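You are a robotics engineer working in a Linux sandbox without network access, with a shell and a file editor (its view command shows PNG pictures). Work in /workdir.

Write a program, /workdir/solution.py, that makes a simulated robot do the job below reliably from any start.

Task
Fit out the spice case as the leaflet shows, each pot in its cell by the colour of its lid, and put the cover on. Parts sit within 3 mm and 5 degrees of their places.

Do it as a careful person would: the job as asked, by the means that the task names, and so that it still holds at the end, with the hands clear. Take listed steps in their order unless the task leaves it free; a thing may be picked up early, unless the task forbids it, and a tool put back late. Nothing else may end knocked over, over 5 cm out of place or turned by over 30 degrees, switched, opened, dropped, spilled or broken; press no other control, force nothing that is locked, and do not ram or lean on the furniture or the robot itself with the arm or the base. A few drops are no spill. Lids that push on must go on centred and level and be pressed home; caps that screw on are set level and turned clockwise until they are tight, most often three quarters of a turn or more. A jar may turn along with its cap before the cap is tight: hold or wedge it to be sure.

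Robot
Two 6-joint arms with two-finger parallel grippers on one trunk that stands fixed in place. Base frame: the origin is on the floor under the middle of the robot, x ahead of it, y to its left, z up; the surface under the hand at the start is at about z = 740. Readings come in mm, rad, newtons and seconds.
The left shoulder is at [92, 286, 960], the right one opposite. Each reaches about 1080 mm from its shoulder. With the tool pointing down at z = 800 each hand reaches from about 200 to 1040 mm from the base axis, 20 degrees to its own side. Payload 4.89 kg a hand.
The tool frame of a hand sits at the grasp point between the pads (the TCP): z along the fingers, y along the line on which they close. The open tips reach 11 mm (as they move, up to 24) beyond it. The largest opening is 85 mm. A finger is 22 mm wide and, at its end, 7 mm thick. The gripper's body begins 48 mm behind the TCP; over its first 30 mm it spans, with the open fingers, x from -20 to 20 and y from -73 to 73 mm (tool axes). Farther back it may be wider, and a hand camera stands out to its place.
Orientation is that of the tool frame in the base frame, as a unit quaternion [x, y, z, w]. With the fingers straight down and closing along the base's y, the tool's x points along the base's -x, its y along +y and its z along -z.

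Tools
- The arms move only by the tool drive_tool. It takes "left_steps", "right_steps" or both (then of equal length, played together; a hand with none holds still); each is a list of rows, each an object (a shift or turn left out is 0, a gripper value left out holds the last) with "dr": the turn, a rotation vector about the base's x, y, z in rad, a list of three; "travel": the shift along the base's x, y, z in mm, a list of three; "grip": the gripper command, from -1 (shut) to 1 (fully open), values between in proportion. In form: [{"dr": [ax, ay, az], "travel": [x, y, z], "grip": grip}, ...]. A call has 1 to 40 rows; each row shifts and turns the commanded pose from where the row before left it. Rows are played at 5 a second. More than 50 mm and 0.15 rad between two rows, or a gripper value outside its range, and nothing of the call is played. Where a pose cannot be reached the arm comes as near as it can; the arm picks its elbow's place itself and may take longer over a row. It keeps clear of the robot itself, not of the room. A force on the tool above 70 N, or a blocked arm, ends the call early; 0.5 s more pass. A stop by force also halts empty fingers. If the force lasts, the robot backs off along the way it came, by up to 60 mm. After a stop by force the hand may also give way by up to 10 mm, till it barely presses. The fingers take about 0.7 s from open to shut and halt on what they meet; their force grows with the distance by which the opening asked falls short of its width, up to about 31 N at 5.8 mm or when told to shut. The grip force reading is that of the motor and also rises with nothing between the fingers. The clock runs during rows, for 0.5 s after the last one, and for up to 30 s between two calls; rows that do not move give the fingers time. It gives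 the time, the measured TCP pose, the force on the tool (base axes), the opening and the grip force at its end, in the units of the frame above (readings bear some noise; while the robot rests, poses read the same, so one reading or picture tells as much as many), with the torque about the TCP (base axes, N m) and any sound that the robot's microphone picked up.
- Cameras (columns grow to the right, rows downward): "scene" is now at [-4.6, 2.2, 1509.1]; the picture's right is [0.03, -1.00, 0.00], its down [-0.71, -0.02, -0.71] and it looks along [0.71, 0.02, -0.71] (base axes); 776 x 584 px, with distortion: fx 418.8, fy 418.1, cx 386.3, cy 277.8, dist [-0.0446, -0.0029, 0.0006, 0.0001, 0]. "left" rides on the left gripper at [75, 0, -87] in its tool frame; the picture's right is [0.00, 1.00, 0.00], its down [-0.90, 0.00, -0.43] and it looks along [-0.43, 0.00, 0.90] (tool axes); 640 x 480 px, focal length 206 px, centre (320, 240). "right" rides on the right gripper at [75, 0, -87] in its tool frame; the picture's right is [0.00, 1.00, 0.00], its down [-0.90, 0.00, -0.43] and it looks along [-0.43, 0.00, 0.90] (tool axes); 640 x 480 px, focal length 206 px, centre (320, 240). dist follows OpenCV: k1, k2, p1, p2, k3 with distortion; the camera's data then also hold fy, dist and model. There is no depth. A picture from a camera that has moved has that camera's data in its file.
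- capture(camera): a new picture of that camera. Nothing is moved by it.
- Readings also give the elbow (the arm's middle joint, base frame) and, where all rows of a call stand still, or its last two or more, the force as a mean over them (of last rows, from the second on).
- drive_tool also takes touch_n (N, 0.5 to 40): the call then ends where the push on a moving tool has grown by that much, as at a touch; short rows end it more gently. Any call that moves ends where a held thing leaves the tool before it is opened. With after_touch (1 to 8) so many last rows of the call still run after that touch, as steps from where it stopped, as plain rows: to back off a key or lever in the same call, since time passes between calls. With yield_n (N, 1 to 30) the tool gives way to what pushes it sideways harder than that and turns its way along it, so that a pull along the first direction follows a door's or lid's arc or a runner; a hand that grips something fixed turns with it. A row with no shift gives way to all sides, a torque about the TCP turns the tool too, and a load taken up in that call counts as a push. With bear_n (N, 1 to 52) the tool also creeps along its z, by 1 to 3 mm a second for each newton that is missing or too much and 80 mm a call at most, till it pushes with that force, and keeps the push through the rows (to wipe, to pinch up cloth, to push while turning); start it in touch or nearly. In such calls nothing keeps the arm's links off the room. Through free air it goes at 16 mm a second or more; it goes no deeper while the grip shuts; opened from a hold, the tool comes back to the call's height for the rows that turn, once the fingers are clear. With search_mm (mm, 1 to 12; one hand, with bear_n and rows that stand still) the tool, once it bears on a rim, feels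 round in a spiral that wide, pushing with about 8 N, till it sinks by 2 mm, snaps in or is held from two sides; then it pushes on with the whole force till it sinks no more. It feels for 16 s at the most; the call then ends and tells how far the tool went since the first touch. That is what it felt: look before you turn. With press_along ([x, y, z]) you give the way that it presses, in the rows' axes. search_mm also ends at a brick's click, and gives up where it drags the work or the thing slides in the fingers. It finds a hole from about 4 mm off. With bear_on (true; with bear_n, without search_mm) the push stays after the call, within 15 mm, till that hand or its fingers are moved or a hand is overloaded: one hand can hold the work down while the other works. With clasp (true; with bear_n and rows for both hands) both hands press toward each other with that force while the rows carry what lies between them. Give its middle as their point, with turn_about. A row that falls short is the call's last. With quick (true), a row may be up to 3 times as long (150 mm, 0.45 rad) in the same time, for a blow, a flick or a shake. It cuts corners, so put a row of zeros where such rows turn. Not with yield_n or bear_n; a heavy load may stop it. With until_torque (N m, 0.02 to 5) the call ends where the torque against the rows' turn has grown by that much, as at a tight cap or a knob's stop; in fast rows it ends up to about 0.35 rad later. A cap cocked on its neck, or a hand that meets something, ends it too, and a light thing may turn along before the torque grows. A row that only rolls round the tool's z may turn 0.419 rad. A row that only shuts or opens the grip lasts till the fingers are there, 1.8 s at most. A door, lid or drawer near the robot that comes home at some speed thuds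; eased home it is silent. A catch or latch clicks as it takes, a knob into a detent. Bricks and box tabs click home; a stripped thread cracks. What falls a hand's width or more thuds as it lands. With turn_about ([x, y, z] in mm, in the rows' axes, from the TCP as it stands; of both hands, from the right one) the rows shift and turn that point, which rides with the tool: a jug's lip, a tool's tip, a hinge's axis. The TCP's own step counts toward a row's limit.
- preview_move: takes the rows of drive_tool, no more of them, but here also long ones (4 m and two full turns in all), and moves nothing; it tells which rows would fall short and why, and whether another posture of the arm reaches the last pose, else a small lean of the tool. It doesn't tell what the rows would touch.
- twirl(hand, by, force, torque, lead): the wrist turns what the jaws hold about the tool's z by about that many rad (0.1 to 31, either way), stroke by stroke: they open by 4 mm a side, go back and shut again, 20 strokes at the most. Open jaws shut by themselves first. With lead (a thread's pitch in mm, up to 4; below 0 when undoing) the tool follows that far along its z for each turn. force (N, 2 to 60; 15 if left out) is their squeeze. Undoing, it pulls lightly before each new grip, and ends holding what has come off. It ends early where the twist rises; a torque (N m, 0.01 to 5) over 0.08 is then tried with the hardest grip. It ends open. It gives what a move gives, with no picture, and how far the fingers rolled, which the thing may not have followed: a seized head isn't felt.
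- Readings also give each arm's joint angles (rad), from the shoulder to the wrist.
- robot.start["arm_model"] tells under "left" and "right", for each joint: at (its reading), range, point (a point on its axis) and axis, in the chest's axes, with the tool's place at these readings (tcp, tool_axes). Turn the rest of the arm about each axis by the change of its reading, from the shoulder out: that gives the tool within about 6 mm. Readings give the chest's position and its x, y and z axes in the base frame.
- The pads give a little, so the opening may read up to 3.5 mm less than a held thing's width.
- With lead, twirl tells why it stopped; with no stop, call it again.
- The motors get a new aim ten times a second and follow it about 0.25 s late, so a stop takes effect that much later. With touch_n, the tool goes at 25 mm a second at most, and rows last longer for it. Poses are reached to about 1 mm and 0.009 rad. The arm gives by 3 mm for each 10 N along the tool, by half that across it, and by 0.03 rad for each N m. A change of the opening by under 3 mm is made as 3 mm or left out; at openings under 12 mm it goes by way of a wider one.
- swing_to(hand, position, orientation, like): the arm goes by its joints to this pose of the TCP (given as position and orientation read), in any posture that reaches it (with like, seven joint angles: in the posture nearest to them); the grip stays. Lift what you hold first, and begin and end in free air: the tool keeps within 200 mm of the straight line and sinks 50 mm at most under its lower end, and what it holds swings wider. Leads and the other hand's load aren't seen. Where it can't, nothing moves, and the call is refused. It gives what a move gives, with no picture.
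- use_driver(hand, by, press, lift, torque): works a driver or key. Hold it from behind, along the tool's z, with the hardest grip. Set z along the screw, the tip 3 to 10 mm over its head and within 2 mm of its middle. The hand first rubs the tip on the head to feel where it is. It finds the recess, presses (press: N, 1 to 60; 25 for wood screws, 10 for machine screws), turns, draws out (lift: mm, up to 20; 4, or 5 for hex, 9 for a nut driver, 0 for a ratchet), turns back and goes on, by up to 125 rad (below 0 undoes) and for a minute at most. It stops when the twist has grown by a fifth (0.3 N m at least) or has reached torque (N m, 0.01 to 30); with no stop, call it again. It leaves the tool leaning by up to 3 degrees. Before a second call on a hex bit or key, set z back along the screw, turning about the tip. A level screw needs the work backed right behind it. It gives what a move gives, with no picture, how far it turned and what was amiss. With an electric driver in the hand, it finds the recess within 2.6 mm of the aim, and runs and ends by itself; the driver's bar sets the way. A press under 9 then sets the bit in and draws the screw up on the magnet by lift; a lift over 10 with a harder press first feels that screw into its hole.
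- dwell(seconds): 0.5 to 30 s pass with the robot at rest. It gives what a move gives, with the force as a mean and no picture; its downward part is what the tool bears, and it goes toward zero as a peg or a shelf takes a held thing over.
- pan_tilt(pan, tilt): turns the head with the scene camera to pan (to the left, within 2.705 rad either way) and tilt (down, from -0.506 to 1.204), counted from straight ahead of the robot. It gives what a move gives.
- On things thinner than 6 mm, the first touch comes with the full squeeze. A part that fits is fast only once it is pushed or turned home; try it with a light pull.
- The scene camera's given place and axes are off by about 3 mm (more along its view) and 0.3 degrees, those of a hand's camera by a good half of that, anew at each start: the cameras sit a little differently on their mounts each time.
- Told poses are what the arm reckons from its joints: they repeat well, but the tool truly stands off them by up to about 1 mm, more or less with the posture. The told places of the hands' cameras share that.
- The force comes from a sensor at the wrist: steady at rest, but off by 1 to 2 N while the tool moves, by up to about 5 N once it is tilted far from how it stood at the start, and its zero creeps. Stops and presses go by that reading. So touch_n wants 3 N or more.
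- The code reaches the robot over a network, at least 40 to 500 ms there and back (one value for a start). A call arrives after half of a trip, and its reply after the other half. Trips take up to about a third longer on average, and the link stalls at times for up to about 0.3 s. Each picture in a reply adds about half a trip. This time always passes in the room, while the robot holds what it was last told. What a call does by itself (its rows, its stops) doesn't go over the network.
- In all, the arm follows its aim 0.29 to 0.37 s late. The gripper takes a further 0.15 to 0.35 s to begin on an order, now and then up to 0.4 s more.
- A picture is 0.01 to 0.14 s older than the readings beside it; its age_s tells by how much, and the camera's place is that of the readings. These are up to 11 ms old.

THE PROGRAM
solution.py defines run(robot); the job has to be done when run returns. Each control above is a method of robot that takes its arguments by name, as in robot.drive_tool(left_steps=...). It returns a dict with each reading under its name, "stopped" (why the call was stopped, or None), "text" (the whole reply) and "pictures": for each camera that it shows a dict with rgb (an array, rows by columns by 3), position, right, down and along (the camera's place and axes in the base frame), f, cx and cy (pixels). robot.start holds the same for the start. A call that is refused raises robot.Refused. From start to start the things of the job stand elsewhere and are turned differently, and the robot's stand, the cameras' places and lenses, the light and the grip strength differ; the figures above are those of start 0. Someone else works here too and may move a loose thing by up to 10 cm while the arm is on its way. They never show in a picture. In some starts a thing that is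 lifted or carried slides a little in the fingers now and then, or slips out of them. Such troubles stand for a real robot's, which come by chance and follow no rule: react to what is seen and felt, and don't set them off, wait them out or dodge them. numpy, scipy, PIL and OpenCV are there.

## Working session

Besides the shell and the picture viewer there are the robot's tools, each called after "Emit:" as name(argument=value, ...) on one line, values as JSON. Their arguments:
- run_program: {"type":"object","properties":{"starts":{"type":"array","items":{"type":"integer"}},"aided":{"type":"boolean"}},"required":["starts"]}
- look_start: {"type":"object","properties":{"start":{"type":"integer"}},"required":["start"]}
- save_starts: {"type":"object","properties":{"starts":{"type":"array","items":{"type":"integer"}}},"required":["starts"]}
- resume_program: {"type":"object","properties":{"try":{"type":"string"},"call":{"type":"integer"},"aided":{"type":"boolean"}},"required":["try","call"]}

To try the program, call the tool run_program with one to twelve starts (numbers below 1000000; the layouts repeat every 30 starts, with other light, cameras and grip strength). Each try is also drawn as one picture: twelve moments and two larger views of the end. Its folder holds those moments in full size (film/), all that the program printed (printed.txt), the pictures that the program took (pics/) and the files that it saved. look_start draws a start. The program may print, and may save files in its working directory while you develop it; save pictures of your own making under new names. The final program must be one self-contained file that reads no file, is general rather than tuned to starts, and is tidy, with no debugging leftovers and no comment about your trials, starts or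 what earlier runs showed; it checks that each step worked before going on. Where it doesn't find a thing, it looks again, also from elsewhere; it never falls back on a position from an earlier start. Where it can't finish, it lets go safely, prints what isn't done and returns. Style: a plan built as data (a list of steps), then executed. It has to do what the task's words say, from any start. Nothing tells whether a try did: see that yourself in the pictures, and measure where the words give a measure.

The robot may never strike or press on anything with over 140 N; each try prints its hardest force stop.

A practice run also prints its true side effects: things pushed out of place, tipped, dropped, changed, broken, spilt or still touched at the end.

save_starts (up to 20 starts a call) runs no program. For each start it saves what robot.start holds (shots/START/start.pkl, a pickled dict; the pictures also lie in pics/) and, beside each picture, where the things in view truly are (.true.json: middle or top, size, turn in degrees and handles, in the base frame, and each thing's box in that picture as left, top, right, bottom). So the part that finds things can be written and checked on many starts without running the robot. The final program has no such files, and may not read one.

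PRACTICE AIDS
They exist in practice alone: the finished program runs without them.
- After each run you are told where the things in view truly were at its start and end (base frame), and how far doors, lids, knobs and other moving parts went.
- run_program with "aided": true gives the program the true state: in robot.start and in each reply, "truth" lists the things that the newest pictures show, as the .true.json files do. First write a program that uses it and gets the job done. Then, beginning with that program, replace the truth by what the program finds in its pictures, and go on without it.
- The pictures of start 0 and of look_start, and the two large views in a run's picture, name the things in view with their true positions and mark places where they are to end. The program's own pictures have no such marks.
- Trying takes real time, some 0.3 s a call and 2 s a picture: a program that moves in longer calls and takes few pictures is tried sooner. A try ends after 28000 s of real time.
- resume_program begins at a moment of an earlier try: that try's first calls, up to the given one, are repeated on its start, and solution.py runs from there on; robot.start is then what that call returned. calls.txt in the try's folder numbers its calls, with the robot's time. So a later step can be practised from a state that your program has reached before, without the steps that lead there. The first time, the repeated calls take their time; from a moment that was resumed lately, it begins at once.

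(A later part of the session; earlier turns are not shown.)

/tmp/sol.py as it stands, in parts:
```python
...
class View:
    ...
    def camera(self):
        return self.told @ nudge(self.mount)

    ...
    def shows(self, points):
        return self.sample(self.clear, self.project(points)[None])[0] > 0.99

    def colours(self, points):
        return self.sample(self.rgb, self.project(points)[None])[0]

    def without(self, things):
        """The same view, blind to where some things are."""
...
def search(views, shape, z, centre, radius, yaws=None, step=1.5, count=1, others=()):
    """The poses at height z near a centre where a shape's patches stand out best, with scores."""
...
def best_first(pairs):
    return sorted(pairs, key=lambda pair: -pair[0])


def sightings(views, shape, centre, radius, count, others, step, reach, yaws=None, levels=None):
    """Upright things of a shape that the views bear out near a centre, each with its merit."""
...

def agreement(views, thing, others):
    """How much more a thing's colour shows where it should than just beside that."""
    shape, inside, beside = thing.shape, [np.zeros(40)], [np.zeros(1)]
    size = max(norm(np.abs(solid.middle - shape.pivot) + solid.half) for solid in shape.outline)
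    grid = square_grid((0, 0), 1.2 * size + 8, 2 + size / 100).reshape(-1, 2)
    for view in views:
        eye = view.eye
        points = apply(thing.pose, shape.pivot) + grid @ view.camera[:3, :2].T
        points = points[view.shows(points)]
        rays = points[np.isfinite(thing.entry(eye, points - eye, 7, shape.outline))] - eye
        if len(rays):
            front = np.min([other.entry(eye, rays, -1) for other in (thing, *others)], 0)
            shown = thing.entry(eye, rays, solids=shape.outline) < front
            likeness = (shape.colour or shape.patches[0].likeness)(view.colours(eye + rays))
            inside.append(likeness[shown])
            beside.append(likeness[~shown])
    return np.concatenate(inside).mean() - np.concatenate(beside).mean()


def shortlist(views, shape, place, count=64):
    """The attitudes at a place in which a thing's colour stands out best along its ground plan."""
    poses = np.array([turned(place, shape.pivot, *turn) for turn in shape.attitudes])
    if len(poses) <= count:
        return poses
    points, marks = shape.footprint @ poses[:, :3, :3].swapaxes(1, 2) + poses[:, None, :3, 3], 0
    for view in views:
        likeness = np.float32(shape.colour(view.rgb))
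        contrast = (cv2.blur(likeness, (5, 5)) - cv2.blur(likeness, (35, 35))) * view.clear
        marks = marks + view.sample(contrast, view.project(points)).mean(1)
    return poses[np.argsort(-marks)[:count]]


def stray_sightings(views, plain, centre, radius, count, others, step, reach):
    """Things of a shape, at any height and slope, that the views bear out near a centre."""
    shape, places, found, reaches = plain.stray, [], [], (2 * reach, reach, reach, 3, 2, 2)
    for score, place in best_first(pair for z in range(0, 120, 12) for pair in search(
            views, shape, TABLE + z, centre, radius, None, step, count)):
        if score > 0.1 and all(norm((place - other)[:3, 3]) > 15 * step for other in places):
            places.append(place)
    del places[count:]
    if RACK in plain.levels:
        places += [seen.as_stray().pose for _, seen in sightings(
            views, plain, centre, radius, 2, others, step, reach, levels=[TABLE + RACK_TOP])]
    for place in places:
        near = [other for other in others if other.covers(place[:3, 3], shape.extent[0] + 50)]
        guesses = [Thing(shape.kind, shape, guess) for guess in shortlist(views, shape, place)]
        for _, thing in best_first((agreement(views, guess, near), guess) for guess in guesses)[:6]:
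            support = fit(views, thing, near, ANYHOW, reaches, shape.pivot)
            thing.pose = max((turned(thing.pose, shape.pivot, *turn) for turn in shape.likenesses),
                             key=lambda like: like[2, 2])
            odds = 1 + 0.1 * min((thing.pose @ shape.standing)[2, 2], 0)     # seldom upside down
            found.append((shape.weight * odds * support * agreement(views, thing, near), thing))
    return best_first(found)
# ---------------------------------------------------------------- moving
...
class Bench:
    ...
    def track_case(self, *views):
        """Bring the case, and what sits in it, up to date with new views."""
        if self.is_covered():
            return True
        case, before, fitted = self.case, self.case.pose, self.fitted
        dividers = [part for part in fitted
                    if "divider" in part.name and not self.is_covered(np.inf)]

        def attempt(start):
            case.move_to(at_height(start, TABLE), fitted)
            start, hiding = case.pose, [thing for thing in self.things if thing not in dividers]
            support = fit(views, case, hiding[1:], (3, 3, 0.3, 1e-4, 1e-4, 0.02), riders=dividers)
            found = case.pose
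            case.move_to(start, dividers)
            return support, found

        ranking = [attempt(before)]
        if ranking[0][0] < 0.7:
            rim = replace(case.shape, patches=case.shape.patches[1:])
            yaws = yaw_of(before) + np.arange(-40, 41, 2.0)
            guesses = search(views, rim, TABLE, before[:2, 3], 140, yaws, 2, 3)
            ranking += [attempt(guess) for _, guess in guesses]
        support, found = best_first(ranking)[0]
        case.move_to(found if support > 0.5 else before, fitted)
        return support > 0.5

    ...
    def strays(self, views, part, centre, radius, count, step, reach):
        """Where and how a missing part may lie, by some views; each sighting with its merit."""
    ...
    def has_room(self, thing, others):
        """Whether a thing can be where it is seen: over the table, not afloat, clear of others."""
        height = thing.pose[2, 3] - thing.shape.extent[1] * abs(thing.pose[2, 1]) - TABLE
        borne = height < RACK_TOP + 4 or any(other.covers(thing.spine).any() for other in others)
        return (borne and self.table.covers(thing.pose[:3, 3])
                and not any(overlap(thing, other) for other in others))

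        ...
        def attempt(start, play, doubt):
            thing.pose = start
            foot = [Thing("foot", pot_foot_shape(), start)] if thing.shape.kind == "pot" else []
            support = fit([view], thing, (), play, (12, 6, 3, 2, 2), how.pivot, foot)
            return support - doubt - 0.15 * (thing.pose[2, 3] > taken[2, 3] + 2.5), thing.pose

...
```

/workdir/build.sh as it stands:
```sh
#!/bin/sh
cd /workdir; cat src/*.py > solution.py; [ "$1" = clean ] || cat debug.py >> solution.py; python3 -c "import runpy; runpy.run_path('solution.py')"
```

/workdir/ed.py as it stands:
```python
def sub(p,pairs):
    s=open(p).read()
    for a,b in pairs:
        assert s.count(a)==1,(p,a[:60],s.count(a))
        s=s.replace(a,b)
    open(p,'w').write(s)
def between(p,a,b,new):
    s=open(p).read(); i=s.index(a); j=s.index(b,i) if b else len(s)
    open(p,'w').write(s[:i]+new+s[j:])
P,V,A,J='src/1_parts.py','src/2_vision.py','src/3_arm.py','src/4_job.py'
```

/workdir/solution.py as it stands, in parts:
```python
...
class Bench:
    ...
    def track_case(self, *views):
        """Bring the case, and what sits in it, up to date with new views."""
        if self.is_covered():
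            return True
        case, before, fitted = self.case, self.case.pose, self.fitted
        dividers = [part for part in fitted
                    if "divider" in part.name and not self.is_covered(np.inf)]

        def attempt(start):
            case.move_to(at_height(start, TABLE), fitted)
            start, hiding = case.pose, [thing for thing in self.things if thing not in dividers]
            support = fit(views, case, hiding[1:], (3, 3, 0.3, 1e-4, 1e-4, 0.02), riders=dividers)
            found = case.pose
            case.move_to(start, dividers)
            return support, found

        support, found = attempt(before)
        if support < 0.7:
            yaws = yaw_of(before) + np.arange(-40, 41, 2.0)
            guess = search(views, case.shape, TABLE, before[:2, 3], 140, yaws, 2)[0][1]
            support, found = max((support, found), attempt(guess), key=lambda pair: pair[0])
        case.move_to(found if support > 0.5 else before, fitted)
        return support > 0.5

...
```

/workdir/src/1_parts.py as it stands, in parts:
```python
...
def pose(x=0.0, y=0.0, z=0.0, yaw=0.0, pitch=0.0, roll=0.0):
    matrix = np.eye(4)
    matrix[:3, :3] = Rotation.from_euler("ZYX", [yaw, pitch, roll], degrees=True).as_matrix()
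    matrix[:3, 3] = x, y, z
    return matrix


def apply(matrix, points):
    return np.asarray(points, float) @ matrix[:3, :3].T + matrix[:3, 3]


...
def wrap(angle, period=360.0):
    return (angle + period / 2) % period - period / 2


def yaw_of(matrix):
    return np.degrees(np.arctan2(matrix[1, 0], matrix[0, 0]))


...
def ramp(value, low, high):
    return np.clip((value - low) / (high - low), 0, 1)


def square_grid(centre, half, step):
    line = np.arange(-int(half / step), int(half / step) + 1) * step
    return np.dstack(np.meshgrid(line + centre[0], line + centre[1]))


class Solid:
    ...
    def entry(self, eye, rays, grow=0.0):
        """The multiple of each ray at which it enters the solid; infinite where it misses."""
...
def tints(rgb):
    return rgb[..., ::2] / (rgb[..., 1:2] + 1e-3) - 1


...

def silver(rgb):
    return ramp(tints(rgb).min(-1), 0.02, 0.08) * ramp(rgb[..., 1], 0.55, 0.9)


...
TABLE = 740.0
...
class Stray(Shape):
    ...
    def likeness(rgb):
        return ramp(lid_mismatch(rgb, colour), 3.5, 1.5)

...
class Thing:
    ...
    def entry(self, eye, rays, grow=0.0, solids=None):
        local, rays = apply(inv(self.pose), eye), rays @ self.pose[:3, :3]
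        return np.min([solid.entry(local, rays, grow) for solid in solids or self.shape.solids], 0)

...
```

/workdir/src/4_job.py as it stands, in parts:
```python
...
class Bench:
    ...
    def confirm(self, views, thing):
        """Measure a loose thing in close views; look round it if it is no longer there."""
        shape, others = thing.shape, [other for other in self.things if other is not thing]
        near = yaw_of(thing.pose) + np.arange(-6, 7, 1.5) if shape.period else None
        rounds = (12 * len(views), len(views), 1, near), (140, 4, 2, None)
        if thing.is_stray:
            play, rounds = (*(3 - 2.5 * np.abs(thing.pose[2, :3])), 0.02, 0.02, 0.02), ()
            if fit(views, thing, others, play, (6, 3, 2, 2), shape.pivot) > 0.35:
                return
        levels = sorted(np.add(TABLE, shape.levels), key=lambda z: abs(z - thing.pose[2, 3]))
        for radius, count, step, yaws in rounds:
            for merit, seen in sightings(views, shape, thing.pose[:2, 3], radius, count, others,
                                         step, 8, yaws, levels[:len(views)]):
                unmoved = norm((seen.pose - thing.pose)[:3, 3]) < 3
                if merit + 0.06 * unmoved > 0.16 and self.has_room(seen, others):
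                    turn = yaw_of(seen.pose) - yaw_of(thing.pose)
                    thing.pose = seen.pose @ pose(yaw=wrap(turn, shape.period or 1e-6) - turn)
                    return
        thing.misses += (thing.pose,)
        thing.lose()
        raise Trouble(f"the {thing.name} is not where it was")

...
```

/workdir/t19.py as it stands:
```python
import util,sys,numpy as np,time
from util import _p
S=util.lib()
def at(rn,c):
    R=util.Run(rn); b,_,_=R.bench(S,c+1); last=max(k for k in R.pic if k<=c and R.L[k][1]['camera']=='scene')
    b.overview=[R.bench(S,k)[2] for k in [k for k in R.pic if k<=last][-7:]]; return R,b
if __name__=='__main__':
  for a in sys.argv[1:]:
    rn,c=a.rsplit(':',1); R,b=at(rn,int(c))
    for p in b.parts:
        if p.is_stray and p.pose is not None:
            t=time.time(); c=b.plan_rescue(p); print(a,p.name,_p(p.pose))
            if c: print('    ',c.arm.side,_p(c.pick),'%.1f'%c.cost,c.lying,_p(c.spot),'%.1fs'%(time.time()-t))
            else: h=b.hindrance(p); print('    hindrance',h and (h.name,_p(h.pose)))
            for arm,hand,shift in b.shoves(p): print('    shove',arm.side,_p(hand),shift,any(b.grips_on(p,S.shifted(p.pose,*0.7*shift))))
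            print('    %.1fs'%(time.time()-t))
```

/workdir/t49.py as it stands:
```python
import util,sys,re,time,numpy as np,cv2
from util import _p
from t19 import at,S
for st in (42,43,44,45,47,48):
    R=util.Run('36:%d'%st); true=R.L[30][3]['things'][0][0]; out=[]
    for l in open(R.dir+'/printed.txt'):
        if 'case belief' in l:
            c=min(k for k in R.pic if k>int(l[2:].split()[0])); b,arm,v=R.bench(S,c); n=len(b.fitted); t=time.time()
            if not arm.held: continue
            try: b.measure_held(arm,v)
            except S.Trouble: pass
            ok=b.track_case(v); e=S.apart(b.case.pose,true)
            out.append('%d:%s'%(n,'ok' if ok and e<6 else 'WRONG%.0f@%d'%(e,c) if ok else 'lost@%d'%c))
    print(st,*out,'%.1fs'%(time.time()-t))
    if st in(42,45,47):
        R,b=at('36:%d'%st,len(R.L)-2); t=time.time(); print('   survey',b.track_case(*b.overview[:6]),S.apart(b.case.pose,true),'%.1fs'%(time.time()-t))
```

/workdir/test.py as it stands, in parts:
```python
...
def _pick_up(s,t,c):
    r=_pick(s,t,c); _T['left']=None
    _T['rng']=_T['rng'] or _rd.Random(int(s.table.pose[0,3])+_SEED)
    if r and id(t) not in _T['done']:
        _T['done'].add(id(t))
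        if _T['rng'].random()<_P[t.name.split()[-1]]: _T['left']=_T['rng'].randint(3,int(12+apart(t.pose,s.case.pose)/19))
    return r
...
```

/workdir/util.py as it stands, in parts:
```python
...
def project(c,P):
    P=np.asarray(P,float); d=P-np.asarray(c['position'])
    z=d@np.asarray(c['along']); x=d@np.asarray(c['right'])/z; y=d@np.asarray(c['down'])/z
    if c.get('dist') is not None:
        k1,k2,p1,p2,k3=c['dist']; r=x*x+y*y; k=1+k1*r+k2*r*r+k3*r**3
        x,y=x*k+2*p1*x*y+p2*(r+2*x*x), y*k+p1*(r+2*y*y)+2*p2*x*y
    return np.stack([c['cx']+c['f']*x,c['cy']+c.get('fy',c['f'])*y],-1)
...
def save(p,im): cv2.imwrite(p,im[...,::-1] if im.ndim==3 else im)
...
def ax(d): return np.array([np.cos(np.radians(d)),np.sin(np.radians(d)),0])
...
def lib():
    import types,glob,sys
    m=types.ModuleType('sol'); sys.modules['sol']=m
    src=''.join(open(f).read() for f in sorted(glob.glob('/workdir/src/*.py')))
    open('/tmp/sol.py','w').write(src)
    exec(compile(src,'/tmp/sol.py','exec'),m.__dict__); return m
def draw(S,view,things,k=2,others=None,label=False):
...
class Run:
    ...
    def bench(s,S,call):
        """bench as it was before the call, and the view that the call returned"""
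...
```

```bash
cd /workdir && cat > /tmp/e.py <<'EOF'
from ed import *
sub(J,[('''        ranking = [attempt(before)]
        if ranking[0][0] < 0.7:
''','''        support, found = attempt(before)
        if support < 0.8:
'''),('''            guesses = search(views, rim, TABLE, before[:2, 3], 140, yaws, 2, 3)
            ranking += [attempt(guess) for _, guess in guesses]
        support, found = best_first(ranking)[0]
''','''            for _, guess in search(views, rim, TABLE, before[:2, 3], 140, yaws, 2, 3):
                rival = attempt(guess)
                if rival[0] > support + 0.05:
                    support, found = rival
''')])
s=open(V).read()
a=s.index("def agreement("); b=s.index("def shortlist(")
s=s[:a]+'''def contrast(views, thing, others, solids, likeness):
    """How much more of a likeness shows on some solids of a thing than just beside them."""
    pivot, inside, beside = thing.shape.pivot, [np.zeros(40)], [np.zeros(1)]
    size = max(norm(np.abs(solid.middle - pivot) + solid.half) for solid in solids)
    grid = square_grid((0, 0), 1.2 * size + 8, 2 + size / 100).reshape(-1, 2)
    for view in views:
        eye = view.eye
        points = apply(thing.pose, pivot) + grid @ view.camera[:3, :2].T
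        points = points[view.shows(points)]
        rays = points[np.isfinite(thing.entry(eye, points - eye, 7, solids))] - eye
        if len(rays):
            front = np.min([other.entry(eye, rays, -1) for other in (thing, *others)], 0)
            shown = thing.entry(eye, rays, solids=solids) < front
            marks = likeness(view.colours(eye + rays))
            inside.append(marks[shown])
            beside.append(marks[~shown])
    return np.concatenate(inside).mean() - np.concatenate(beside).mean()


def agreement(views, open_views, thing, others):
    """How well a thing's colour bears a pose out; a pot's jar, too, where the table is behind."""
    shape = thing.shape
    merit = contrast(views, thing, others, shape.outline, shape.colour or shape.patches[0].likeness)
    if shape.kind == "lying pot":
        merit += 0.5 * contrast(open_views, thing, (), shape.solids, unlike_table)
    return merit


'''+s[b:]
open(V,'w').write(s)
sub(V,[('''    for place in places:
        near =''','''    open_views = [view.without(others) for view in views]
    for place in places:
        near ='''),
('''        for _, thing in best_first((agreement(views, guess, near), guess) for guess in guesses)[:6]:
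''','''        for thing in sorted(guesses, key=lambda it: -agreement(views, open_views, it, near))[:6]:
'''),
('''            found.append((shape.weight * odds * support * agreement(views, thing, near), thing))
''','''            merit = shape.weight * odds * support * agreement(views, open_views, thing, near)
            found.append((merit, thing))
''')])
sub(P,[('''def silver(rgb):''','''def unlike_table(rgb):
    return ramp(tints(rgb).max(-1), 0.02, 0.06)


def silver(rgb):''')])
EOF
PYTHONPATH=. python3 /tmp/e.py; python3 t49.py | grep -v survey; cat > t51.py <<'EOF'
"""re-run every logged close search for a pot"""
import util,sys,re,glob,time,numpy as np,cv2
from util import _p
S=util.lib(); ims=[]
NAME=dict(red='paprika',orange='saffron',yellow='turmeric',green='cardamom',teal='fennel',blue='juniper',purple='sumac',pink='mace',brown='clove',black='nigella',grey='caraway',white='ginger')
show='-v' in sys.argv; args=[a for a in sys.argv[1:] if a!='-v']; cols=[a for a in args if a in NAME]
for a in [a for a in args if a not in NAME]:
  n,_,st=a.partition(':'); st,_,only=st.partition(':')
  for d in sorted(glob.glob('runs/%03d_start%s'%(int(n),st or '*'))):
    rn=d[5:].replace('_start',':'); R=None
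    for l in open(d+'/printed.txt'):
        m=re.match(r'\[c(\d+) .*STRAYS (\w+) pot \[ *(-?\d+)\. +(-?\d+)\.\] *(\S*)',l)
        if not m or (cols and m[2] not in cols) or (only and m[1]!=only): continue
        R=R or util.Run(rn); c=int(m[1]); cs=[k for k in R.pic if k<=c][-3:]; vs=[]
        for k in cs: b,_,v=R.bench(S,k); vs.append(v)
        part=[p for p in b.parts if p.name==m[2]+' pot'][0]; t=time.time(); centre=S.pose(int(m[3]),int(m[4]),760)
        f=b.strays(vs,part,centre,110,3,2.5,5); t=time.time()-t
        tr=[x for k in cs for x in R.L[k][2].get('truth') or [] if NAME[m[2]] in x['name']]
        s='%s:%d %s old %s'%(rn,c,m[2],m[5])
        if f:
            mid=S.apply(f[0][1].pose,(0,0,21)); ax=f[0][1].pose[:3,0]
            rival=[x for x,th in f if th.pose[:3,0]@ax<0.9 or np.linalg.norm(S.apply(th.pose,(0,0,21))-mid)>8]
            s+=' new %.2f rival %.2f %s tilt %.0f'%(f[0][0],max(rival,default=0),mid.round(),np.degrees(np.arccos(ax[2])))
        if tr: s+=' | true %s tilt %s'%(np.array(tr[-1]['centre']),tr[-1].get('tilt'))+(' err %.0f'%np.linalg.norm(mid-tr[-1]['centre']) if f else ' MISSED')
        print(s,'%.0fs'%t,flush=True)
        if show:
            row=[]
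            for v in vs:
                u=np.clip(v.project(np.array([tr[-1]['centre'] if tr else mid if f else centre[:3,3]]))[0].astype(int),0,(639,479))
                im=np.pad(util.draw(S,v,[f[0][1]] if f else [],k=2),((130,130),(130,130),(0,0)))[2*u[1]:2*u[1]+260,2*u[0]:2*u[0]+260].copy()
                row.append(im)
            cv2.putText(row[0],'%s:%d'%(rn,c),(3,14),0,0.5,(255,255,0),1); ims.append(np.hstack(row))
if show:
    if len(ims)%2: ims.append(ims[0]*0)
    util.save('/tmp/m.png',np.vstack([np.hstack(ims[i:i+2]) for i in range(0,len(ims),2)]))
EOF
python3 t51.py 23 24 26 34 36
```

```text
42 0:ok 5:ok 16:ok 18:ok 19:lost@532 1.1s
43 0:ok 2:ok 5:ok 18:ok 19:ok 1.1s
44 0:ok 3:ok 4:ok 5:ok 8:ok 12:ok 0.0s
45 0:ok 1:ok 2:ok 5:ok 14:lost@515 16:ok 18:ok 19:lost@642 1.1s
47 2:ok 4:ok 5:ok 7:ok 12:ok 13:ok 18:ok 1.1s
48 0:ok 2:ok 5:ok 6:ok 7:ok 9:ok 18:ok 19:WRONG39@620 1.2s
023:14:314 red old 0.60 new 0.83 rival 0.45 [873. 264. 760.] tilt 93 | true [872. 265. 761.] tilt 90 err 2 2s
023:14:320 red old 0.64 new 0.79 rival 0.49 [872. 263. 762.] tilt 94 | true [872. 265. 761.] tilt 90 err 2 2s
023:14:339 red old 0.75 new 1.09 rival 0.22 [640.  29. 761.] tilt 93 | true [641.  30. 761.] tilt 90 err 1 3s
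023:14:359 red old 0.58 new 0.91 rival 0.57 [ 638. -285.  763.] tilt 95 | true [ 638. -283.  761.] tilt 90 err 3 2s
023:14:494 blue old 0.41 new 0.47 rival 0.33 [781.  -6. 801.] tilt 57 | true [781.  -5. 801.] tilt 59 err 1 3s
023:14:536 blue old 0.70 new 0.87 rival 0.29 [585.  63. 761.] tilt 92 | true [584.  63. 761.] tilt 90 err 1 2s
023:14:542 blue old 0.69 new 0.92 rival 0.21 [586.  62. 762.] tilt 95 | true [584.  63. 761.] tilt 90 err 3 2s
023:14:584 blue old 0.76 new 1.12 rival 0.28 [724. 145. 761.] tilt 93 | true [724. 146. 761.] tilt 90 err 1 2s
023:14:590 blue old 0.74 new 1.08 rival 0.28 [724. 144. 761.] tilt 93 | true [724. 146. 761.] tilt 90 err 2 2s
023:14:611 blue old 0.68 new 1.06 rival 0.33 [644. 207. 761.] tilt 92 | true [645. 209. 761.] tilt 90 err 2 2s
023:17:439 teal old 0.62 new 0.94 rival 0.53 [692. 200. 761.] tilt 93 | true [692. 200. 761.] tilt 90 err 1 2s
024:0:279 yellow old 0.63 new 1.06 rival 0.00 [628. 341. 771.] tilt 2 | true [627. 342. 773.] tilt 0 err 2 2s
024:16:42 yellow old 0.54 new 0.99 rival 0.50 [640. 300. 771.] tilt 2 | true [639. 300. 773.] tilt 0 err 2 2s
024:16:289 yellow old 0.48 new 0.94 rival 0.60 [640. 299. 771.] tilt 3 | true [639. 300. 773.] tilt 0 err 2 2s
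024:18:270 red old 0.64 new 1.01 rival 0.46 [743. 227. 771.] tilt 1 | true [742. 227. 773.] tilt 0 err 2 2s
024:18:447 pink old 0.70 new 0.95 rival 0.14 [565. 511. 762.] tilt 94 | true [565. 512. 761.] tilt 90 err 1 2s
024:18:453 pink old 0.67 new 1.00 rival 0.31 [565. 511. 761.] tilt 89 | true [565. 512. 761.] tilt 90 err 1 2s
026:32:456 green old 0.46 new 0.25 rival 0.20 [540. -41. 826.] tilt 41 | true [547. -28. 817.] tilt 0 err 17 3s
026:32:462 green old 0.55 new 0.54 rival 0.29 [549. -28. 817.] tilt 5 | true [547. -28. 817.] tilt 0 err 2 3s
026:33:74 blue old 0.25 new 0.63 rival 0.39 [690.  77. 772.] tilt 1 | true [690.  78. 773.] tilt 0 err 1 2s
026:33:273 blue old 0.66 new 0.96 rival 0.62 [690.  77. 772.] tilt 2 | true [690.  78. 773.] tilt 0 err 2 2s
026:33:567 purple old 0.64 new 0.55 rival 0.53 [ 707. -100.  822.] tilt 119 | true [ 746. -106.  799.] tilt 61 err 46 3s
026:33:573 purple old 0.71 new 0.71 rival 0.00 [ 746. -106.  799.] tilt 58 | true [ 746. -106.  799.] tilt 61 err 1 3s
034:46:443 white old 0.61 new 0.90 rival 0.10 [794. 271. 762.] tilt 91 2s
034:46:449 white old 0.62 new 0.91 rival 0.30 [794. 271. 762.] tilt 88 2s
036:44:595 pink old 0.51 new 0.79 rival 0.47 [780.  83. 762.] tilt 92 | true [780.  83. 761.] tilt 90 err 2 2s
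036:44:601 pink old 0.53 new 0.79 rival 0.00 [780.  84. 762.] tilt 89 | true [780.  83. 761.] tilt 90 err 1 2s
036:44:620 pink old 0.73 new 1.04 rival 0.34 [639. 201. 763.] tilt 92 | true [639. 202. 761.] tilt 90 err 2 2s
036:44:698 black old 0.11 new 0.33 rival 0.28 [786.  79. 762.] tilt 87 4s
036:44:720 black old [] new 0.30 rival 0.30 [785.  84. 762.] tilt 88 3s
036:44:742 black old [] new 0.28 rival 0.17 [784.  86. 766.] tilt 96 3s
036:44:764 black old [] new 0.32 rival 0.31 [786.  78. 762.] tilt 87 3s
036:44:786 black old 0.10 new 0.30 rival 0.29 [785.  86. 766.] tilt 96 4s
036:44:808 black old 0.10 new 0.28 rival 0.17 [784.  86. 766.] tilt 96 3s
036:44:830 black old 0.12 new 0.29 rival 0.17 [785.  84. 762.] tilt 88 4s
036:44:852 black old 0.13 new 0.31 rival 0.19 [785.  86. 766.] tilt 96 3s
036:44:874 black old [] new 0.30 rival 0.20 [785.  86. 765.] tilt 96 3s
036:48:367 teal old 0.78 new 0.93 rival 0.69 [510. 328. 762.] tilt 94 | true [509. 329. 761.] tilt 90 err 1 2s
036:48:373 teal old 0.80 new 0.99 rival 0.65 [510. 329. 761.] tilt 91 | true [509. 329. 761.] tilt 90 err 1 2s
```

```bash
cd /workdir && cat > /tmp/e.py <<'EOF'
from ed import *
sub(V,[('''    if shape.kind == "lying pot":
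        merit += 0.5 * contrast(open_views, thing, (), shape.solids, unlike_table)
''','''    if shape.kind == "lying pot" and merit > 0:
        jar = contrast(open_views, thing, (), shape.solids, unlike_table)
        merit += np.clip(jar / 2, 0, 2 * merit)
''')])
sub(J,[('''        for radius, count, step, yaws in rounds:
            for merit, seen in sightings(views, shape, thing.pose[:2, 3], radius, count, others,
                                         step, 8, yaws, levels[:len(views)]):
                unmoved = norm((seen.pose - thing.pose)[:3, 3]) < 3
                if merit + 0.06 * unmoved > 0.16 and self.has_room(seen, others):
                    turn = yaw_of(seen.pose) - yaw_of(thing.pose)
                    thing.pose = seen.pose @ pose(yaw=wrap(turn, shape.period or 1e-6) - turn)
                    return
''','''        for radius, count, step, yaws in rounds:
            for merit, seen in sightings(views, shape, thing.pose[:2, 3], radius, count, others,
                                         step, 8, yaws, levels[:len(views)]):
                unmoved = norm((seen.pose - thing.pose)[:3, 3]) < 3
                if merit + 0.06 * unmoved > 0.16 and self.has_room(seen, others):
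                    turn = yaw_of(seen.pose) - yaw_of(thing.pose)
                    thing.pose = seen.pose @ pose(yaw=wrap(turn, shape.period or 1e-6) - turn)
                    return
''')])
EOF
PYTHONPATH=. python3 /tmp/e.py; python3 t51.py 26 36:44 black green purple; cat > t52.py <<'EOF'
import re,glob,numpy as np,collections
D=collections.defaultdict(list)
for f in glob.glob('runs/02[345]_*/printed.txt')+glob.glob('runs/03[45]_*/printed.txt'):
    for l in open(f):
        m=re.search(r'  confirm (\w+ divider|tube|cover) .*moved \((\S+) (\S+) .*\[(0\.\d+)',l)
        if m: D[m[1]].append(float(m[4]))
for k,v in D.items(): print(k,len(v),np.percentile(v,(0,2,10,50,90)).round(2))
EOF
python3 t52.py; grep -E "confirm (long|short)|belief" runs/036_start44/printed.txt | head -8 | cut -c1-170;  grep -E "confirm (short)|belief short|evidence|Trouble" runs/036_start47/printed.txt | sed -n 5,30p | cut -c1-170
```

```text
026:32:456 green old 0.46 new 0.23 rival 0.20 [536. -37. 827.] tilt 40 | true [547. -28. 817.] tilt 0 err 17 3s
026:32:462 green old 0.55 new 0.55 rival 0.30 [549. -28. 817.] tilt 6 | true [547. -28. 817.] tilt 0 err 2 3s
026:33:567 purple old 0.64 new 0.65 rival 0.55 [ 748. -107.  799.] tilt 62 | true [ 746. -106.  799.] tilt 61 err 2 3s
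026:33:573 purple old 0.71 new 0.71 rival 0.00 [ 746. -106.  799.] tilt 58 | true [ 746. -106.  799.] tilt 61 err 1 3s
036:44:698 black old 0.11 new 0.33 rival 0.28 [786.  79. 762.] tilt 87 3s
036:44:720 black old [] new 0.30 rival 0.30 [785.  84. 762.] tilt 88 3s
036:44:742 black old [] new 0.28 rival 0.17 [784.  86. 766.] tilt 96 3s
036:44:764 black old [] new 0.32 rival 0.31 [786.  78. 762.] tilt 87 3s
036:44:786 black old 0.10 new 0.30 rival 0.29 [785.  86. 766.] tilt 96 3s
036:44:808 black old 0.10 new 0.28 rival 0.17 [784.  86. 766.] tilt 96 3s
036:44:830 black old 0.12 new 0.29 rival 0.17 [785.  84. 762.] tilt 88 3s
036:44:852 black old 0.13 new 0.31 rival 0.19 [785.  86. 766.] tilt 96 3s
036:44:874 black old [] new 0.30 rival 0.20 [785.  86. 765.] tilt 96 3s
long divider 134 [0.15 0.23 0.29 0.5  0.76]
short divider 111 [0.16 0.18 0.24 0.51 0.71]
tube 120 [0.17 0.18 0.19 0.24 0.47]
cover 17 [0.2  0.22 0.27 0.35 0.48]
[c37 p17 t78] TEXT part belief long divider [-11.76  46.94]
[c41 p19 t107]   confirm long divider (905.13 323.76 758.18 | 95.31 -0.0 -0.0) moved (5.32 -7.70 0.26 | 0.06 -0.0 0.0) [0.19, 0.1]
[c43 p20 t112]   confirm long divider (904.75 324.20 758.04 | -84.85 0.0 0.0) moved (-0.48 -0.34 -0.13 | -0.16 -0.0 -0.0) [0.27]
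[c57 p22 t145]   confirm long divider (715.46 74.98 740.03 | 29.77 -0.0 0.0) moved (-1.34 0.36 -0.05 | -0.40 -0.0 0.1) [0.31]
[c60 p22 t151] TEXT case belief [-49.41 -47.94] 1
[c95 p34 t237]   confirm long divider (711.15 72.93 740.21 | 29.82 -0.0 -0.0) moved (-3.65 -0.05 0.83 | 0.06 -0.0 -0.0) [0.32, 0.12]
[c98 p35 t246]   confirm long divider (714.48 74.88 739.91 | 29.62 0.0 0.0) moved (3.86 0.04 -0.30 | -0.20 0.0 0.0) [0.31]
[c134 p50 t355]   confirm long divider (760.88 101.73 740.37 | -150.24 0.0 0.0) moved (0.34 0.37 0.37 | -0.02 0.0 0.0) [0.56, 0.14]
[c198 p67 t506] TEXT part belief short divider [-54.61 -35.63]
[c203 p69 t517]   confirm short divider (630.50 -443.53 758.34 | 53.01 -0.0 -0.0) moved (34.11 -86.27 0.92 | -0.57 -0.0 0.0) [0.24, 0.18, 0.1]
[c203 p69 t517]   evidence flip 0.00
[c203 p69 t517]   evidence step 0.00
[c205 p70 t520]   confirm short divider (646.26 -422.36 758.34 | 53.30 -0.0 -0.0) moved (26.39 0.15 0.00 | 0.29 -0.0 -0.0) [0.59, 0.38, 0.13, 0.08]
[c205 p70 t520]   evidence flip 0.00
[c205 p70 t520]   evidence step 0.00
Trouble with the short divider: the ends of a short divider cannot be told apart.
[c237 p85 t620]   confirm short divider (595.05 -383.90 757.92 | -126.80 -0.0 0.0) moved (-0.03 1.64 -0.08 | 0.05 -0.0 0.0) [0.27]
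[c237 p85 t620]   evidence flip 0.00
[c237 p85 t620]   evidence step 1.00
[c239 p86 t625]   confirm short divider (594.94 -383.60 758.16 | -126.88 -0.0 -0.0) moved (-0.17 -0.27 0.24 | -0.08 -0.0 -0.0) [0.72]
[c260 p89 t673] TEXT part belief short divider [-57.7  -44.28]
[c264 p91 t680]   confirm short divider (645.82 -422.53 758.38 | 53.20 -0.0 -0.0) moved (69.03 -51.45 0.83 | -0.18 -0.0 0.0) [0.17, 0.1, 0.08, 0.08, 0.07]
[c264 p91 t680]   evidence flip 0.00
[c264 p91 t680]   evidence step 0.00
[c266 p92 t683]   confirm short divider (646.15 -422.33 758.14 | 53.23 0.0 -0.0) moved (0.35 -0.15 -0.23 | 0.03 0.0 0.0) [0.54, 0.48, 0.15, 0.09]
[c266 p92 t683]   evidence flip 0.00
[c266 p92 t683]   evidence step 0.00
Trouble with the short divider: the ends of a short divider cannot be told apart.
[c292 p104 t760]   confirm short divider (620.69 -403.08 757.76 | -126.88 0.0 0.0) moved (0.18 0.36 -0.24 | -0.11 0.0 0.0) [0.27, 0.1]
[c292 p104 t760]   evidence flip 0.00
[c292 p104 t760]   evidence step 1.00
[c294 p105 t765]   confirm short divider (620.66 -402.84 757.94 | -126.84 0.0 -0.0) moved (-0.18 -0.16 0.17 | 0.04 0.0 -0.0) [0.64]
[c339 p113 t860]   confirm short divider (645.92 -422.09 757.83 | 53.17 -0.0 -0.0) moved (-0.50 0.37 0.08 | -0.20 -0.0 0.0) [0.32, 0.15]
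[c339 p113 t860]   evidence flip -0.50
```

```bash
cd /workdir && sed -i "s/^_P=.*/_P={'divider':0,'pot':0.15,'tube':0,'cover':0,'brown':1,'black':1,'grey':1,'white':0.7,'yellow':0.4,'green':0.4}/; s/<_P\[t.name.split()\[-1\]\]: _T\['left'\]=_T\['rng'\].randint(3,/<_P.get(t.name.split()[0],_P[t.name.split()[-1]]): _T['left']=_T['rng'].randint(9,/" test.py && grep -n "_P" test.py && python3 mk.py test 7 all
```

```text
5:_P={'divider':0,'pot':0.15,'tube':0,'cover':0,'brown':1,'black':1,'grey':1,'white':0.7,'yellow':0.4,'green':0.4}
12:        if _T['rng'].random()<_P.get(t.name.split()[0],_P[t.name.split()[-1]]): _T['left']=_T['rng'].randint(9,int(12+apart(t.pose,s.case.pose)/19))
```

Emit:
run_program(starts=[49,60,61,62,63,64], aided=true)

```text
start 49: the program ran to its end; ended at 1840 s after 802 calls; force stops 0; side effects: none; picture: runs/037_start49/film.png
truly, at the start (base frame, mm): spice case middle [777.0, -140.0, 766.0], turned -97.0 degrees; long divider middle [809.0, 159.0, 776.0], turned -92.0 degrees; long divider middle [841.0, 158.0, 776.0], turned -92.0 degrees; long divider middle [873.0, 157.0, 776.0], turned -92.0 degrees; short divider middle [529.0, -340.0, 776.0], turned -75.0 degrees; short divider middle [559.0, -332.0, 776.0], turned -75.0 degrees; short divider middle [590.0, -324.0, 776.0], turned -75.0 degrees; paprika pot middle [691.0, 164.0, 773.0], turned -81.0 degrees; saffron pot middle [749.0, 357.0, 773.0], turned 155.0 degrees; turmeric pot middle [545.0, 160.0, 773.0], turned -90.0 degrees; cardamom pot middle [535.0, 354.0, 773.0], turned -15.0 degrees; fennel pot middle [549.0, 234.0, 773.0], turned -95.0 degrees; juniper pot middle [617.0, 68.0, 773.0], turned -68.0 degrees; sumac pot middle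 [624.0, 271.0, 773.0], turned -80.0 degrees; mace pot middle [619.0, 408.0, 773.0], turned -113.0 degrees; clove pot middle [543.0, 39.0, 773.0], turned -167.0 degrees
truly, at the end (base frame, mm): spice case middle [778.0, -140.0, 766.0], turned -97.0 degrees; long divider middle [825.0, -146.0, 766.0], turned 83.0 degrees; long divider middle [773.0, -139.0, 766.0], turned -97.0 degrees; long divider middle [719.0, -133.0, 766.0], turned -97.0 degrees; short divider middle [803.0, -90.0, 766.0], turned -7.0 degrees; short divider middle [797.0, -142.0, 766.0], turned -7.0 degrees; short divider middle [790.0, -195.0, 766.0], turned -7.0 degrees; paprika pot middle [861.0, -70.0, 781.0], turned -73.0 degrees; saffron pot middle [855.0, -122.0, 781.0], turned 147.0 degrees; turmeric pot middle [849.0, -175.0, 781.0], turned -97.0 degrees; cardamom pot middle [842.0, -228.0, 781.0], turned -21.0 degrees; fennel pot middle [809.0, -63.0, 781.0], turned -100.0 degrees; juniper pot middle [802.0, -116.0, 781.0], turned 136.0 degrees; sumac pot middle [796.0, -169.0, 781.0], turned -87.0 degrees; mace pot middle [790.0, -221.0, 781.0], turned -135.0 degrees; clove pot middle [755.0, -58.0, 781.0], turned 173.0 degrees

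start 60: the program ran to its end; ended at 3392 s after 1343 calls; force stops 0; side effects: none; picture: runs/037_start60/film.png
truly, at the start (base frame, mm): spice case middle [785.0, 26.0, 766.0], turned 175.0 degrees; long divider middle [853.0, 312.0, 776.0], turned -98.0 degrees; long divider middle [885.0, 308.0, 776.0], turned -98.0 degrees; long divider middle [917.0, 303.0, 776.0], turned -98.0 degrees; short divider middle [563.0, -172.0, 776.0], turned -92.0 degrees; short divider middle [595.0, -173.0, 776.0], turned -92.0 degrees; short divider middle [627.0, -175.0, 776.0], turned -92.0 degrees; paprika pot middle [752.0, 317.0, 773.0], turned 96.0 degrees; saffron pot middle [794.0, 547.0, 773.0], turned 108.0 degrees; turmeric pot middle [571.0, 307.0, 773.0], turned -81.0 degrees; cardamom pot middle [659.0, 547.0, 773.0], turned 85.0 degrees; fennel pot middle [588.0, 378.0, 773.0], turned 11.0 degrees; juniper pot middle [680.0, 213.0, 773.0], turned -81.0 degrees; sumac pot middle [668.0, 384.0, 773.0], turned -132.0 degrees; mace pot middle [676.0, 467.0, 773.0], turned -115.0 degrees; clove pot middle [580.0, 223.0, 773.0], turned -53.0 degrees
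truly, at the end (base frame, mm): spice case middle [785.0, 26.0, 766.0], turned 175.0 degrees; long divider middle [781.0, -21.0, 766.0], turned 175.0 degrees; long divider middle [786.0, 32.0, 766.0], turned 175.0 degrees; long divider middle [790.0, 85.0, 766.0], turned 175.0 degrees; short divider middle [836.0, 3.0, 766.0], turned -95.0 degrees; short divider middle [784.0, 8.0, 766.0], turned -95.0 degrees; short divider middle [731.0, 12.0, 766.0], turned -95.0 degrees; paprika pot middle [858.0, -54.0, 781.0], turned 46.0 degrees; saffron pot middle [805.0, -50.0, 781.0], turned 43.0 degrees; turmeric pot middle [752.0, -45.0, 781.0], turned -168.0 degrees; cardamom pot middle [699.0, -41.0, 781.0], turned 4.0 degrees; fennel pot middle [863.0, -1.0, 781.0], turned -55.0 degrees; juniper pot middle [810.0, 4.0, 781.0], turned -71.0 degrees; sumac pot middle [757.0, 9.0, 781.0], turned 163.0 degrees; mace pot middle [704.0, 12.0, 781.0], turned 142.0 degrees; clove pot middle [804.0, 198.0, 773.0], turned 74.0 degrees

start 61: the program ran to its end; ended at 2359 s after 1004 calls; force stops 0; side effects: none; picture: runs/037_start61/film.png
truly, at the start (base frame, mm): spice case middle [676.0, -155.0, 766.0], turned -86.0 degrees; long divider middle [763.0, 135.0, 776.0], turned -86.0 degrees; long divider middle [795.0, 138.0, 776.0], turned -86.0 degrees; long divider middle [827.0, 140.0, 776.0], turned -86.0 degrees; short divider middle [470.0, -468.0, 776.0], turned -87.0 degrees; short divider middle [502.0, -466.0, 776.0], turned -87.0 degrees; short divider middle [534.0, -464.0, 776.0], turned -87.0 degrees; paprika pot middle [696.0, 149.0, 773.0], turned 82.0 degrees; saffron pot middle [631.0, 351.0, 773.0], turned -150.0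 degrees; turmeric pot middle [469.0, 120.0, 773.0], turned -114.0 degrees; cardamom pot middle [455.0, 282.0, 773.0], turned 2.0 degrees; fennel pot middle [463.0, 195.0, 773.0], turned -86.0 degrees; juniper pot middle [537.0, 17.0, 773.0], turned -179.0 degrees; sumac pot middle [558.0, 198.0, 773.0], turned -98.0 degrees; mace pot middle [533.0, 310.0, 773.0], turned -129.0 degrees; clove pot middle [446.0, 12.0, 773.0], turned 15.0 degrees
truly, at the end (base frame, mm): spice case middle [676.0, -155.0, 766.0], turned -86.0 degrees; long divider middle [724.0, -151.0, 766.0], turned -86.0 degrees; long divider middle [671.0, -155.0, 766.0], turned -86.0 degrees; long divider middle [617.0, -159.0, 766.0], turned -86.0 degrees; short divider middle [691.0, -101.0, 766.0], turned 4.0 degrees; short divider middle [695.0, -153.0, 766.0], turned 4.0 degrees; short divider middle [699.0, -206.0, 766.0], turned 4.0 degrees; paprika pot middle [744.0, -71.0, 781.0], turned 56.0 degrees; saffron pot middle [748.0, -124.0, 781.0], turned 169.0 degrees; turmeric pot middle [753.0, -176.0, 781.0], turned -109.0 degrees; cardamom pot middle [756.0, -229.0, 781.0], turned 159.0 degrees; fennel pot middle [692.0, -74.0, 781.0], turned -112.0 degrees; juniper pot middle [696.0, -128.0, 781.0], turned 143.0 degrees; sumac pot middle [699.0, -181.0, 781.0], turned -123.0 degrees; mace pot middle [703.0, -233.0, 781.0], turned -124.0 degrees; clove pot middle [639.0, -79.0, 781.0], turned 3.0 degrees

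start 62: the program ran to its end; ended at 2123 s after 929 calls; force stops 0; side effects: none; picture: runs/037_start62/film.png
truly, at the start (base frame, mm): spice case middle [634.0, -86.0, 766.0], turned 159.0 degrees; long divider middle [699.0, 190.0, 776.0], turned -72.0 degrees; long divider middle [729.0, 200.0, 776.0], turned -72.0 degrees; long divider middle [759.0, 210.0, 776.0], turned -72.0 degrees; short divider middle [433.0, -311.0, 776.0], turned -112.0 degrees; short divider middle [463.0, -324.0, 776.0], turned -112.0 degrees; short divider middle [493.0, -336.0, 776.0], turned -112.0 degrees; paprika pot middle [605.0, 211.0, 773.0], turned -177.0 degrees; saffron pot middle [731.0, 457.0, 773.0], turned 40.0 degrees; turmeric pot middle [445.0, 234.0, 773.0], turned -122.0 degrees; cardamom pot middle [609.0, 426.0, 773.0], turned -73.0 degrees; fennel pot middle [419.0, 337.0, 773.0], turned 21.0 degrees; juniper pot middle [510.0, 113.0, 773.0], turned -104.0 degrees; sumac pot middle [520.0, 285.0, 773.0], turned -90.0 degrees; mace pot middle [515.0, 349.0, 773.0], turned -107.0 degrees; clove pot middle [429.0, 141.0, 773.0], turned -119.0 degrees
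truly, at the end (base frame, mm): spice case middle [634.0, -86.0, 766.0], turned 159.0 degrees; long divider middle [617.0, -131.0, 766.0], turned -21.0 degrees; long divider middle [637.0, -81.0, 766.0], turned -21.0 degrees; long divider middle [656.0, -32.0, 766.0], turned -21.0 degrees; short divider middle [678.0, -123.0, 766.0], turned -111.0 degrees; short divider middle [628.0, -103.0, 766.0], turned -111.0 degrees; short divider middle [578.0, -85.0, 766.0], turned -111.0 degrees; paprika pot middle [682.0, -184.0, 781.0], turned -163.0 degrees; saffron pot middle [633.0, -164.0, 781.0], turned -39.0 degrees; turmeric pot middle [583.0, -146.0, 781.0], turned -81.0 degrees; cardamom pot middle [535.0, -127.0, 781.0], turned -154.0 degrees; fennel pot middle [701.0, -134.0, 781.0], turned -15.0 degrees; juniper pot middle [652.0, -115.0, 781.0], turned -125.0 degrees; sumac pot middle [602.0, -98.0, 781.0], turned -118.0 degrees; mace pot middle [553.0, -77.0, 781.0], turned -134.0 degrees; clove pot middle [720.0, -84.0, 781.0], turned 2.0 degrees

start 63: the program ran to its end; ended at 806 s after 323 calls; force stops 0; side effects: caddy short on the floor; picture: runs/037_start63/film.png
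truly, at the start (base frame, mm): spice case middle [779.0, -140.0, 766.0], turned -100.0 degrees; long divider middle [855.0, 158.0, 776.0], turned -102.0 degrees; long divider middle [886.0, 151.0, 776.0], turned -102.0 degrees; long divider middle [917.0, 144.0, 776.0], turned -102.0 degrees; short divider middle [566.0, -410.0, 776.0], turned -93.0 degrees; short divider middle [598.0, -412.0, 776.0], turned -93.0 degrees; short divider middle [630.0, -414.0, 776.0], turned -93.0 degrees; paprika pot middle [788.0, 142.0, 773.0], turned -171.0 degrees; saffron pot middle [940.0, 339.0, 773.0], turned -129.0 degrees; turmeric pot middle [568.0, 147.0, 773.0], turned -91.0 degrees; cardamom pot middle [631.0, 337.0, 773.0], turned -170.0 degrees; fennel pot middle [605.0, 227.0, 773.0], turned 76.0 degrees; juniper pot middle [690.0, 78.0, 773.0], turned -102.0 degrees; sumac pot middle [680.0, 265.0, 773.0], turned -92.0 degrees; mace pot middle [763.0, 365.0, 773.0], turned -146.0 degrees; clove pot middle [598.0, 64.0, 773.0], turned -67.0 degrees
truly, at the end (base frame, mm): spice case middle [779.0, -140.0, 766.0], turned -100.0 degrees; long divider middle [826.0, -148.0, 766.0], turned 80.0 degrees; long divider middle [774.0, -139.0, 766.0], turned 80.0 degrees; long divider middle [722.0, -130.0, 766.0], turned 80.0 degrees; short divider middle [598.0, -412.0, 776.0], turned -93.0 degrees; short divider middle [630.0, -414.0, 776.0], turned -93.0 degrees; paprika pot middle [788.0, 142.0, 773.0], turned -171.0 degrees; saffron pot middle [940.0, 339.0, 773.0], turned -129.0 degrees; turmeric pot middle [568.0, 147.0, 773.0], turned -91.0 degrees; cardamom pot middle [631.0, 337.0, 773.0], turned -170.0 degrees; fennel pot middle [605.0, 227.0, 773.0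], turned 76.0 degrees; juniper pot middle [690.0, 78.0, 773.0], turned -102.0 degrees; sumac pot middle [680.0, 265.0, 773.0], turned -92.0 degrees; mace pot middle [763.0, 365.0, 773.0], turned -146.0 degrees; clove pot middle [598.0, 64.0, 773.0], turned -67.0 degrees; nigella pot middle [761.0, 266.0, 773.0], turned -106.0 degrees

start 64: the program ran to its end; ended at 1715 s after 757 calls; force stops 0; side effects: none; picture: runs/037_start64/film.png
truly, at the start (base frame, mm): spice case middle [807.0, -152.0, 766.0], turned 99.0 degrees; long divider middle [832.0, 104.0, 776.0], turned -82.0 degrees; long divider middle [863.0, 108.0, 776.0], turned -82.0 degrees; long divider middle [895.0, 113.0, 776.0], turned -82.0 degrees; short divider middle [589.0, -485.0, 776.0], turned -100.0 degrees; short divider middle [620.0, -490.0, 776.0], turned -100.0 degrees; short divider middle [652.0, -496.0, 776.0], turned -100.0 degrees; paprika pot middle [761.0, 88.0, 773.0], turned -127.0 degrees; saffron pot middle [773.0, 294.0, 773.0], turned -77.0 degrees; turmeric pot middle [592.0, 114.0, 773.0], turned -88.0 degrees; cardamom pot middle [584.0, 325.0, 773.0], turned 14.0 degrees; fennel pot middle [573.0, 216.0, 773.0], turned -84.0 degrees; juniper pot middle [652.0, 26.0, 773.0], turned -8.0 degrees; sumac pot middle [661.0, 216.0, 773.0], turned -82.0 degrees; mace pot middle [669.0, 299.0, 773.0], turned 130.0 degrees; clove pot middle [556.0, -4.0, 773.0], turned 84.0 degrees
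truly, at the end (base frame, mm): spice case middle [807.0, -152.0, 766.0], turned 99.0 degrees; long divider middle [761.0, -160.0, 766.0], turned -81.0 degrees; long divider middle [813.0, -152.0, 766.0], turned -81.0 degrees; long divider middle [865.0, -143.0, 766.0], turned -81.0 degrees; short divider middle [798.0, -208.0, 766.0], turned -171.0 degrees; short divider middle [789.0, -156.0, 766.0], turned -171.0 degrees; short divider middle [781.0, -104.0, 766.0], turned -171.0 degrees; paprika pot middle [748.0, -243.0, 781.0], turned 168.0 degrees; saffron pot middle [739.0, -191.0, 781.0], turned -113.0 degrees; turmeric pot middle [730.0, -138.0, 781.0], turned -111.0 degrees; cardamom pot middle [721.0, -87.0, 781.0], turned -22.0 degrees; fennel pot middle [800.0, -234.0, 781.0], turned -164.0 degrees; juniper pot middle [791.0, -183.0, 781.0], turned 142.0 degrees; sumac pot middle [782.0, -129.0, 781.0], turned -73.0 degrees; mace pot middle [774.0, -78.0, 781.0], turned 94.0 degrees; clove pot middle [852.0, -227.0, 781.0], turned 23.0 degrees
```

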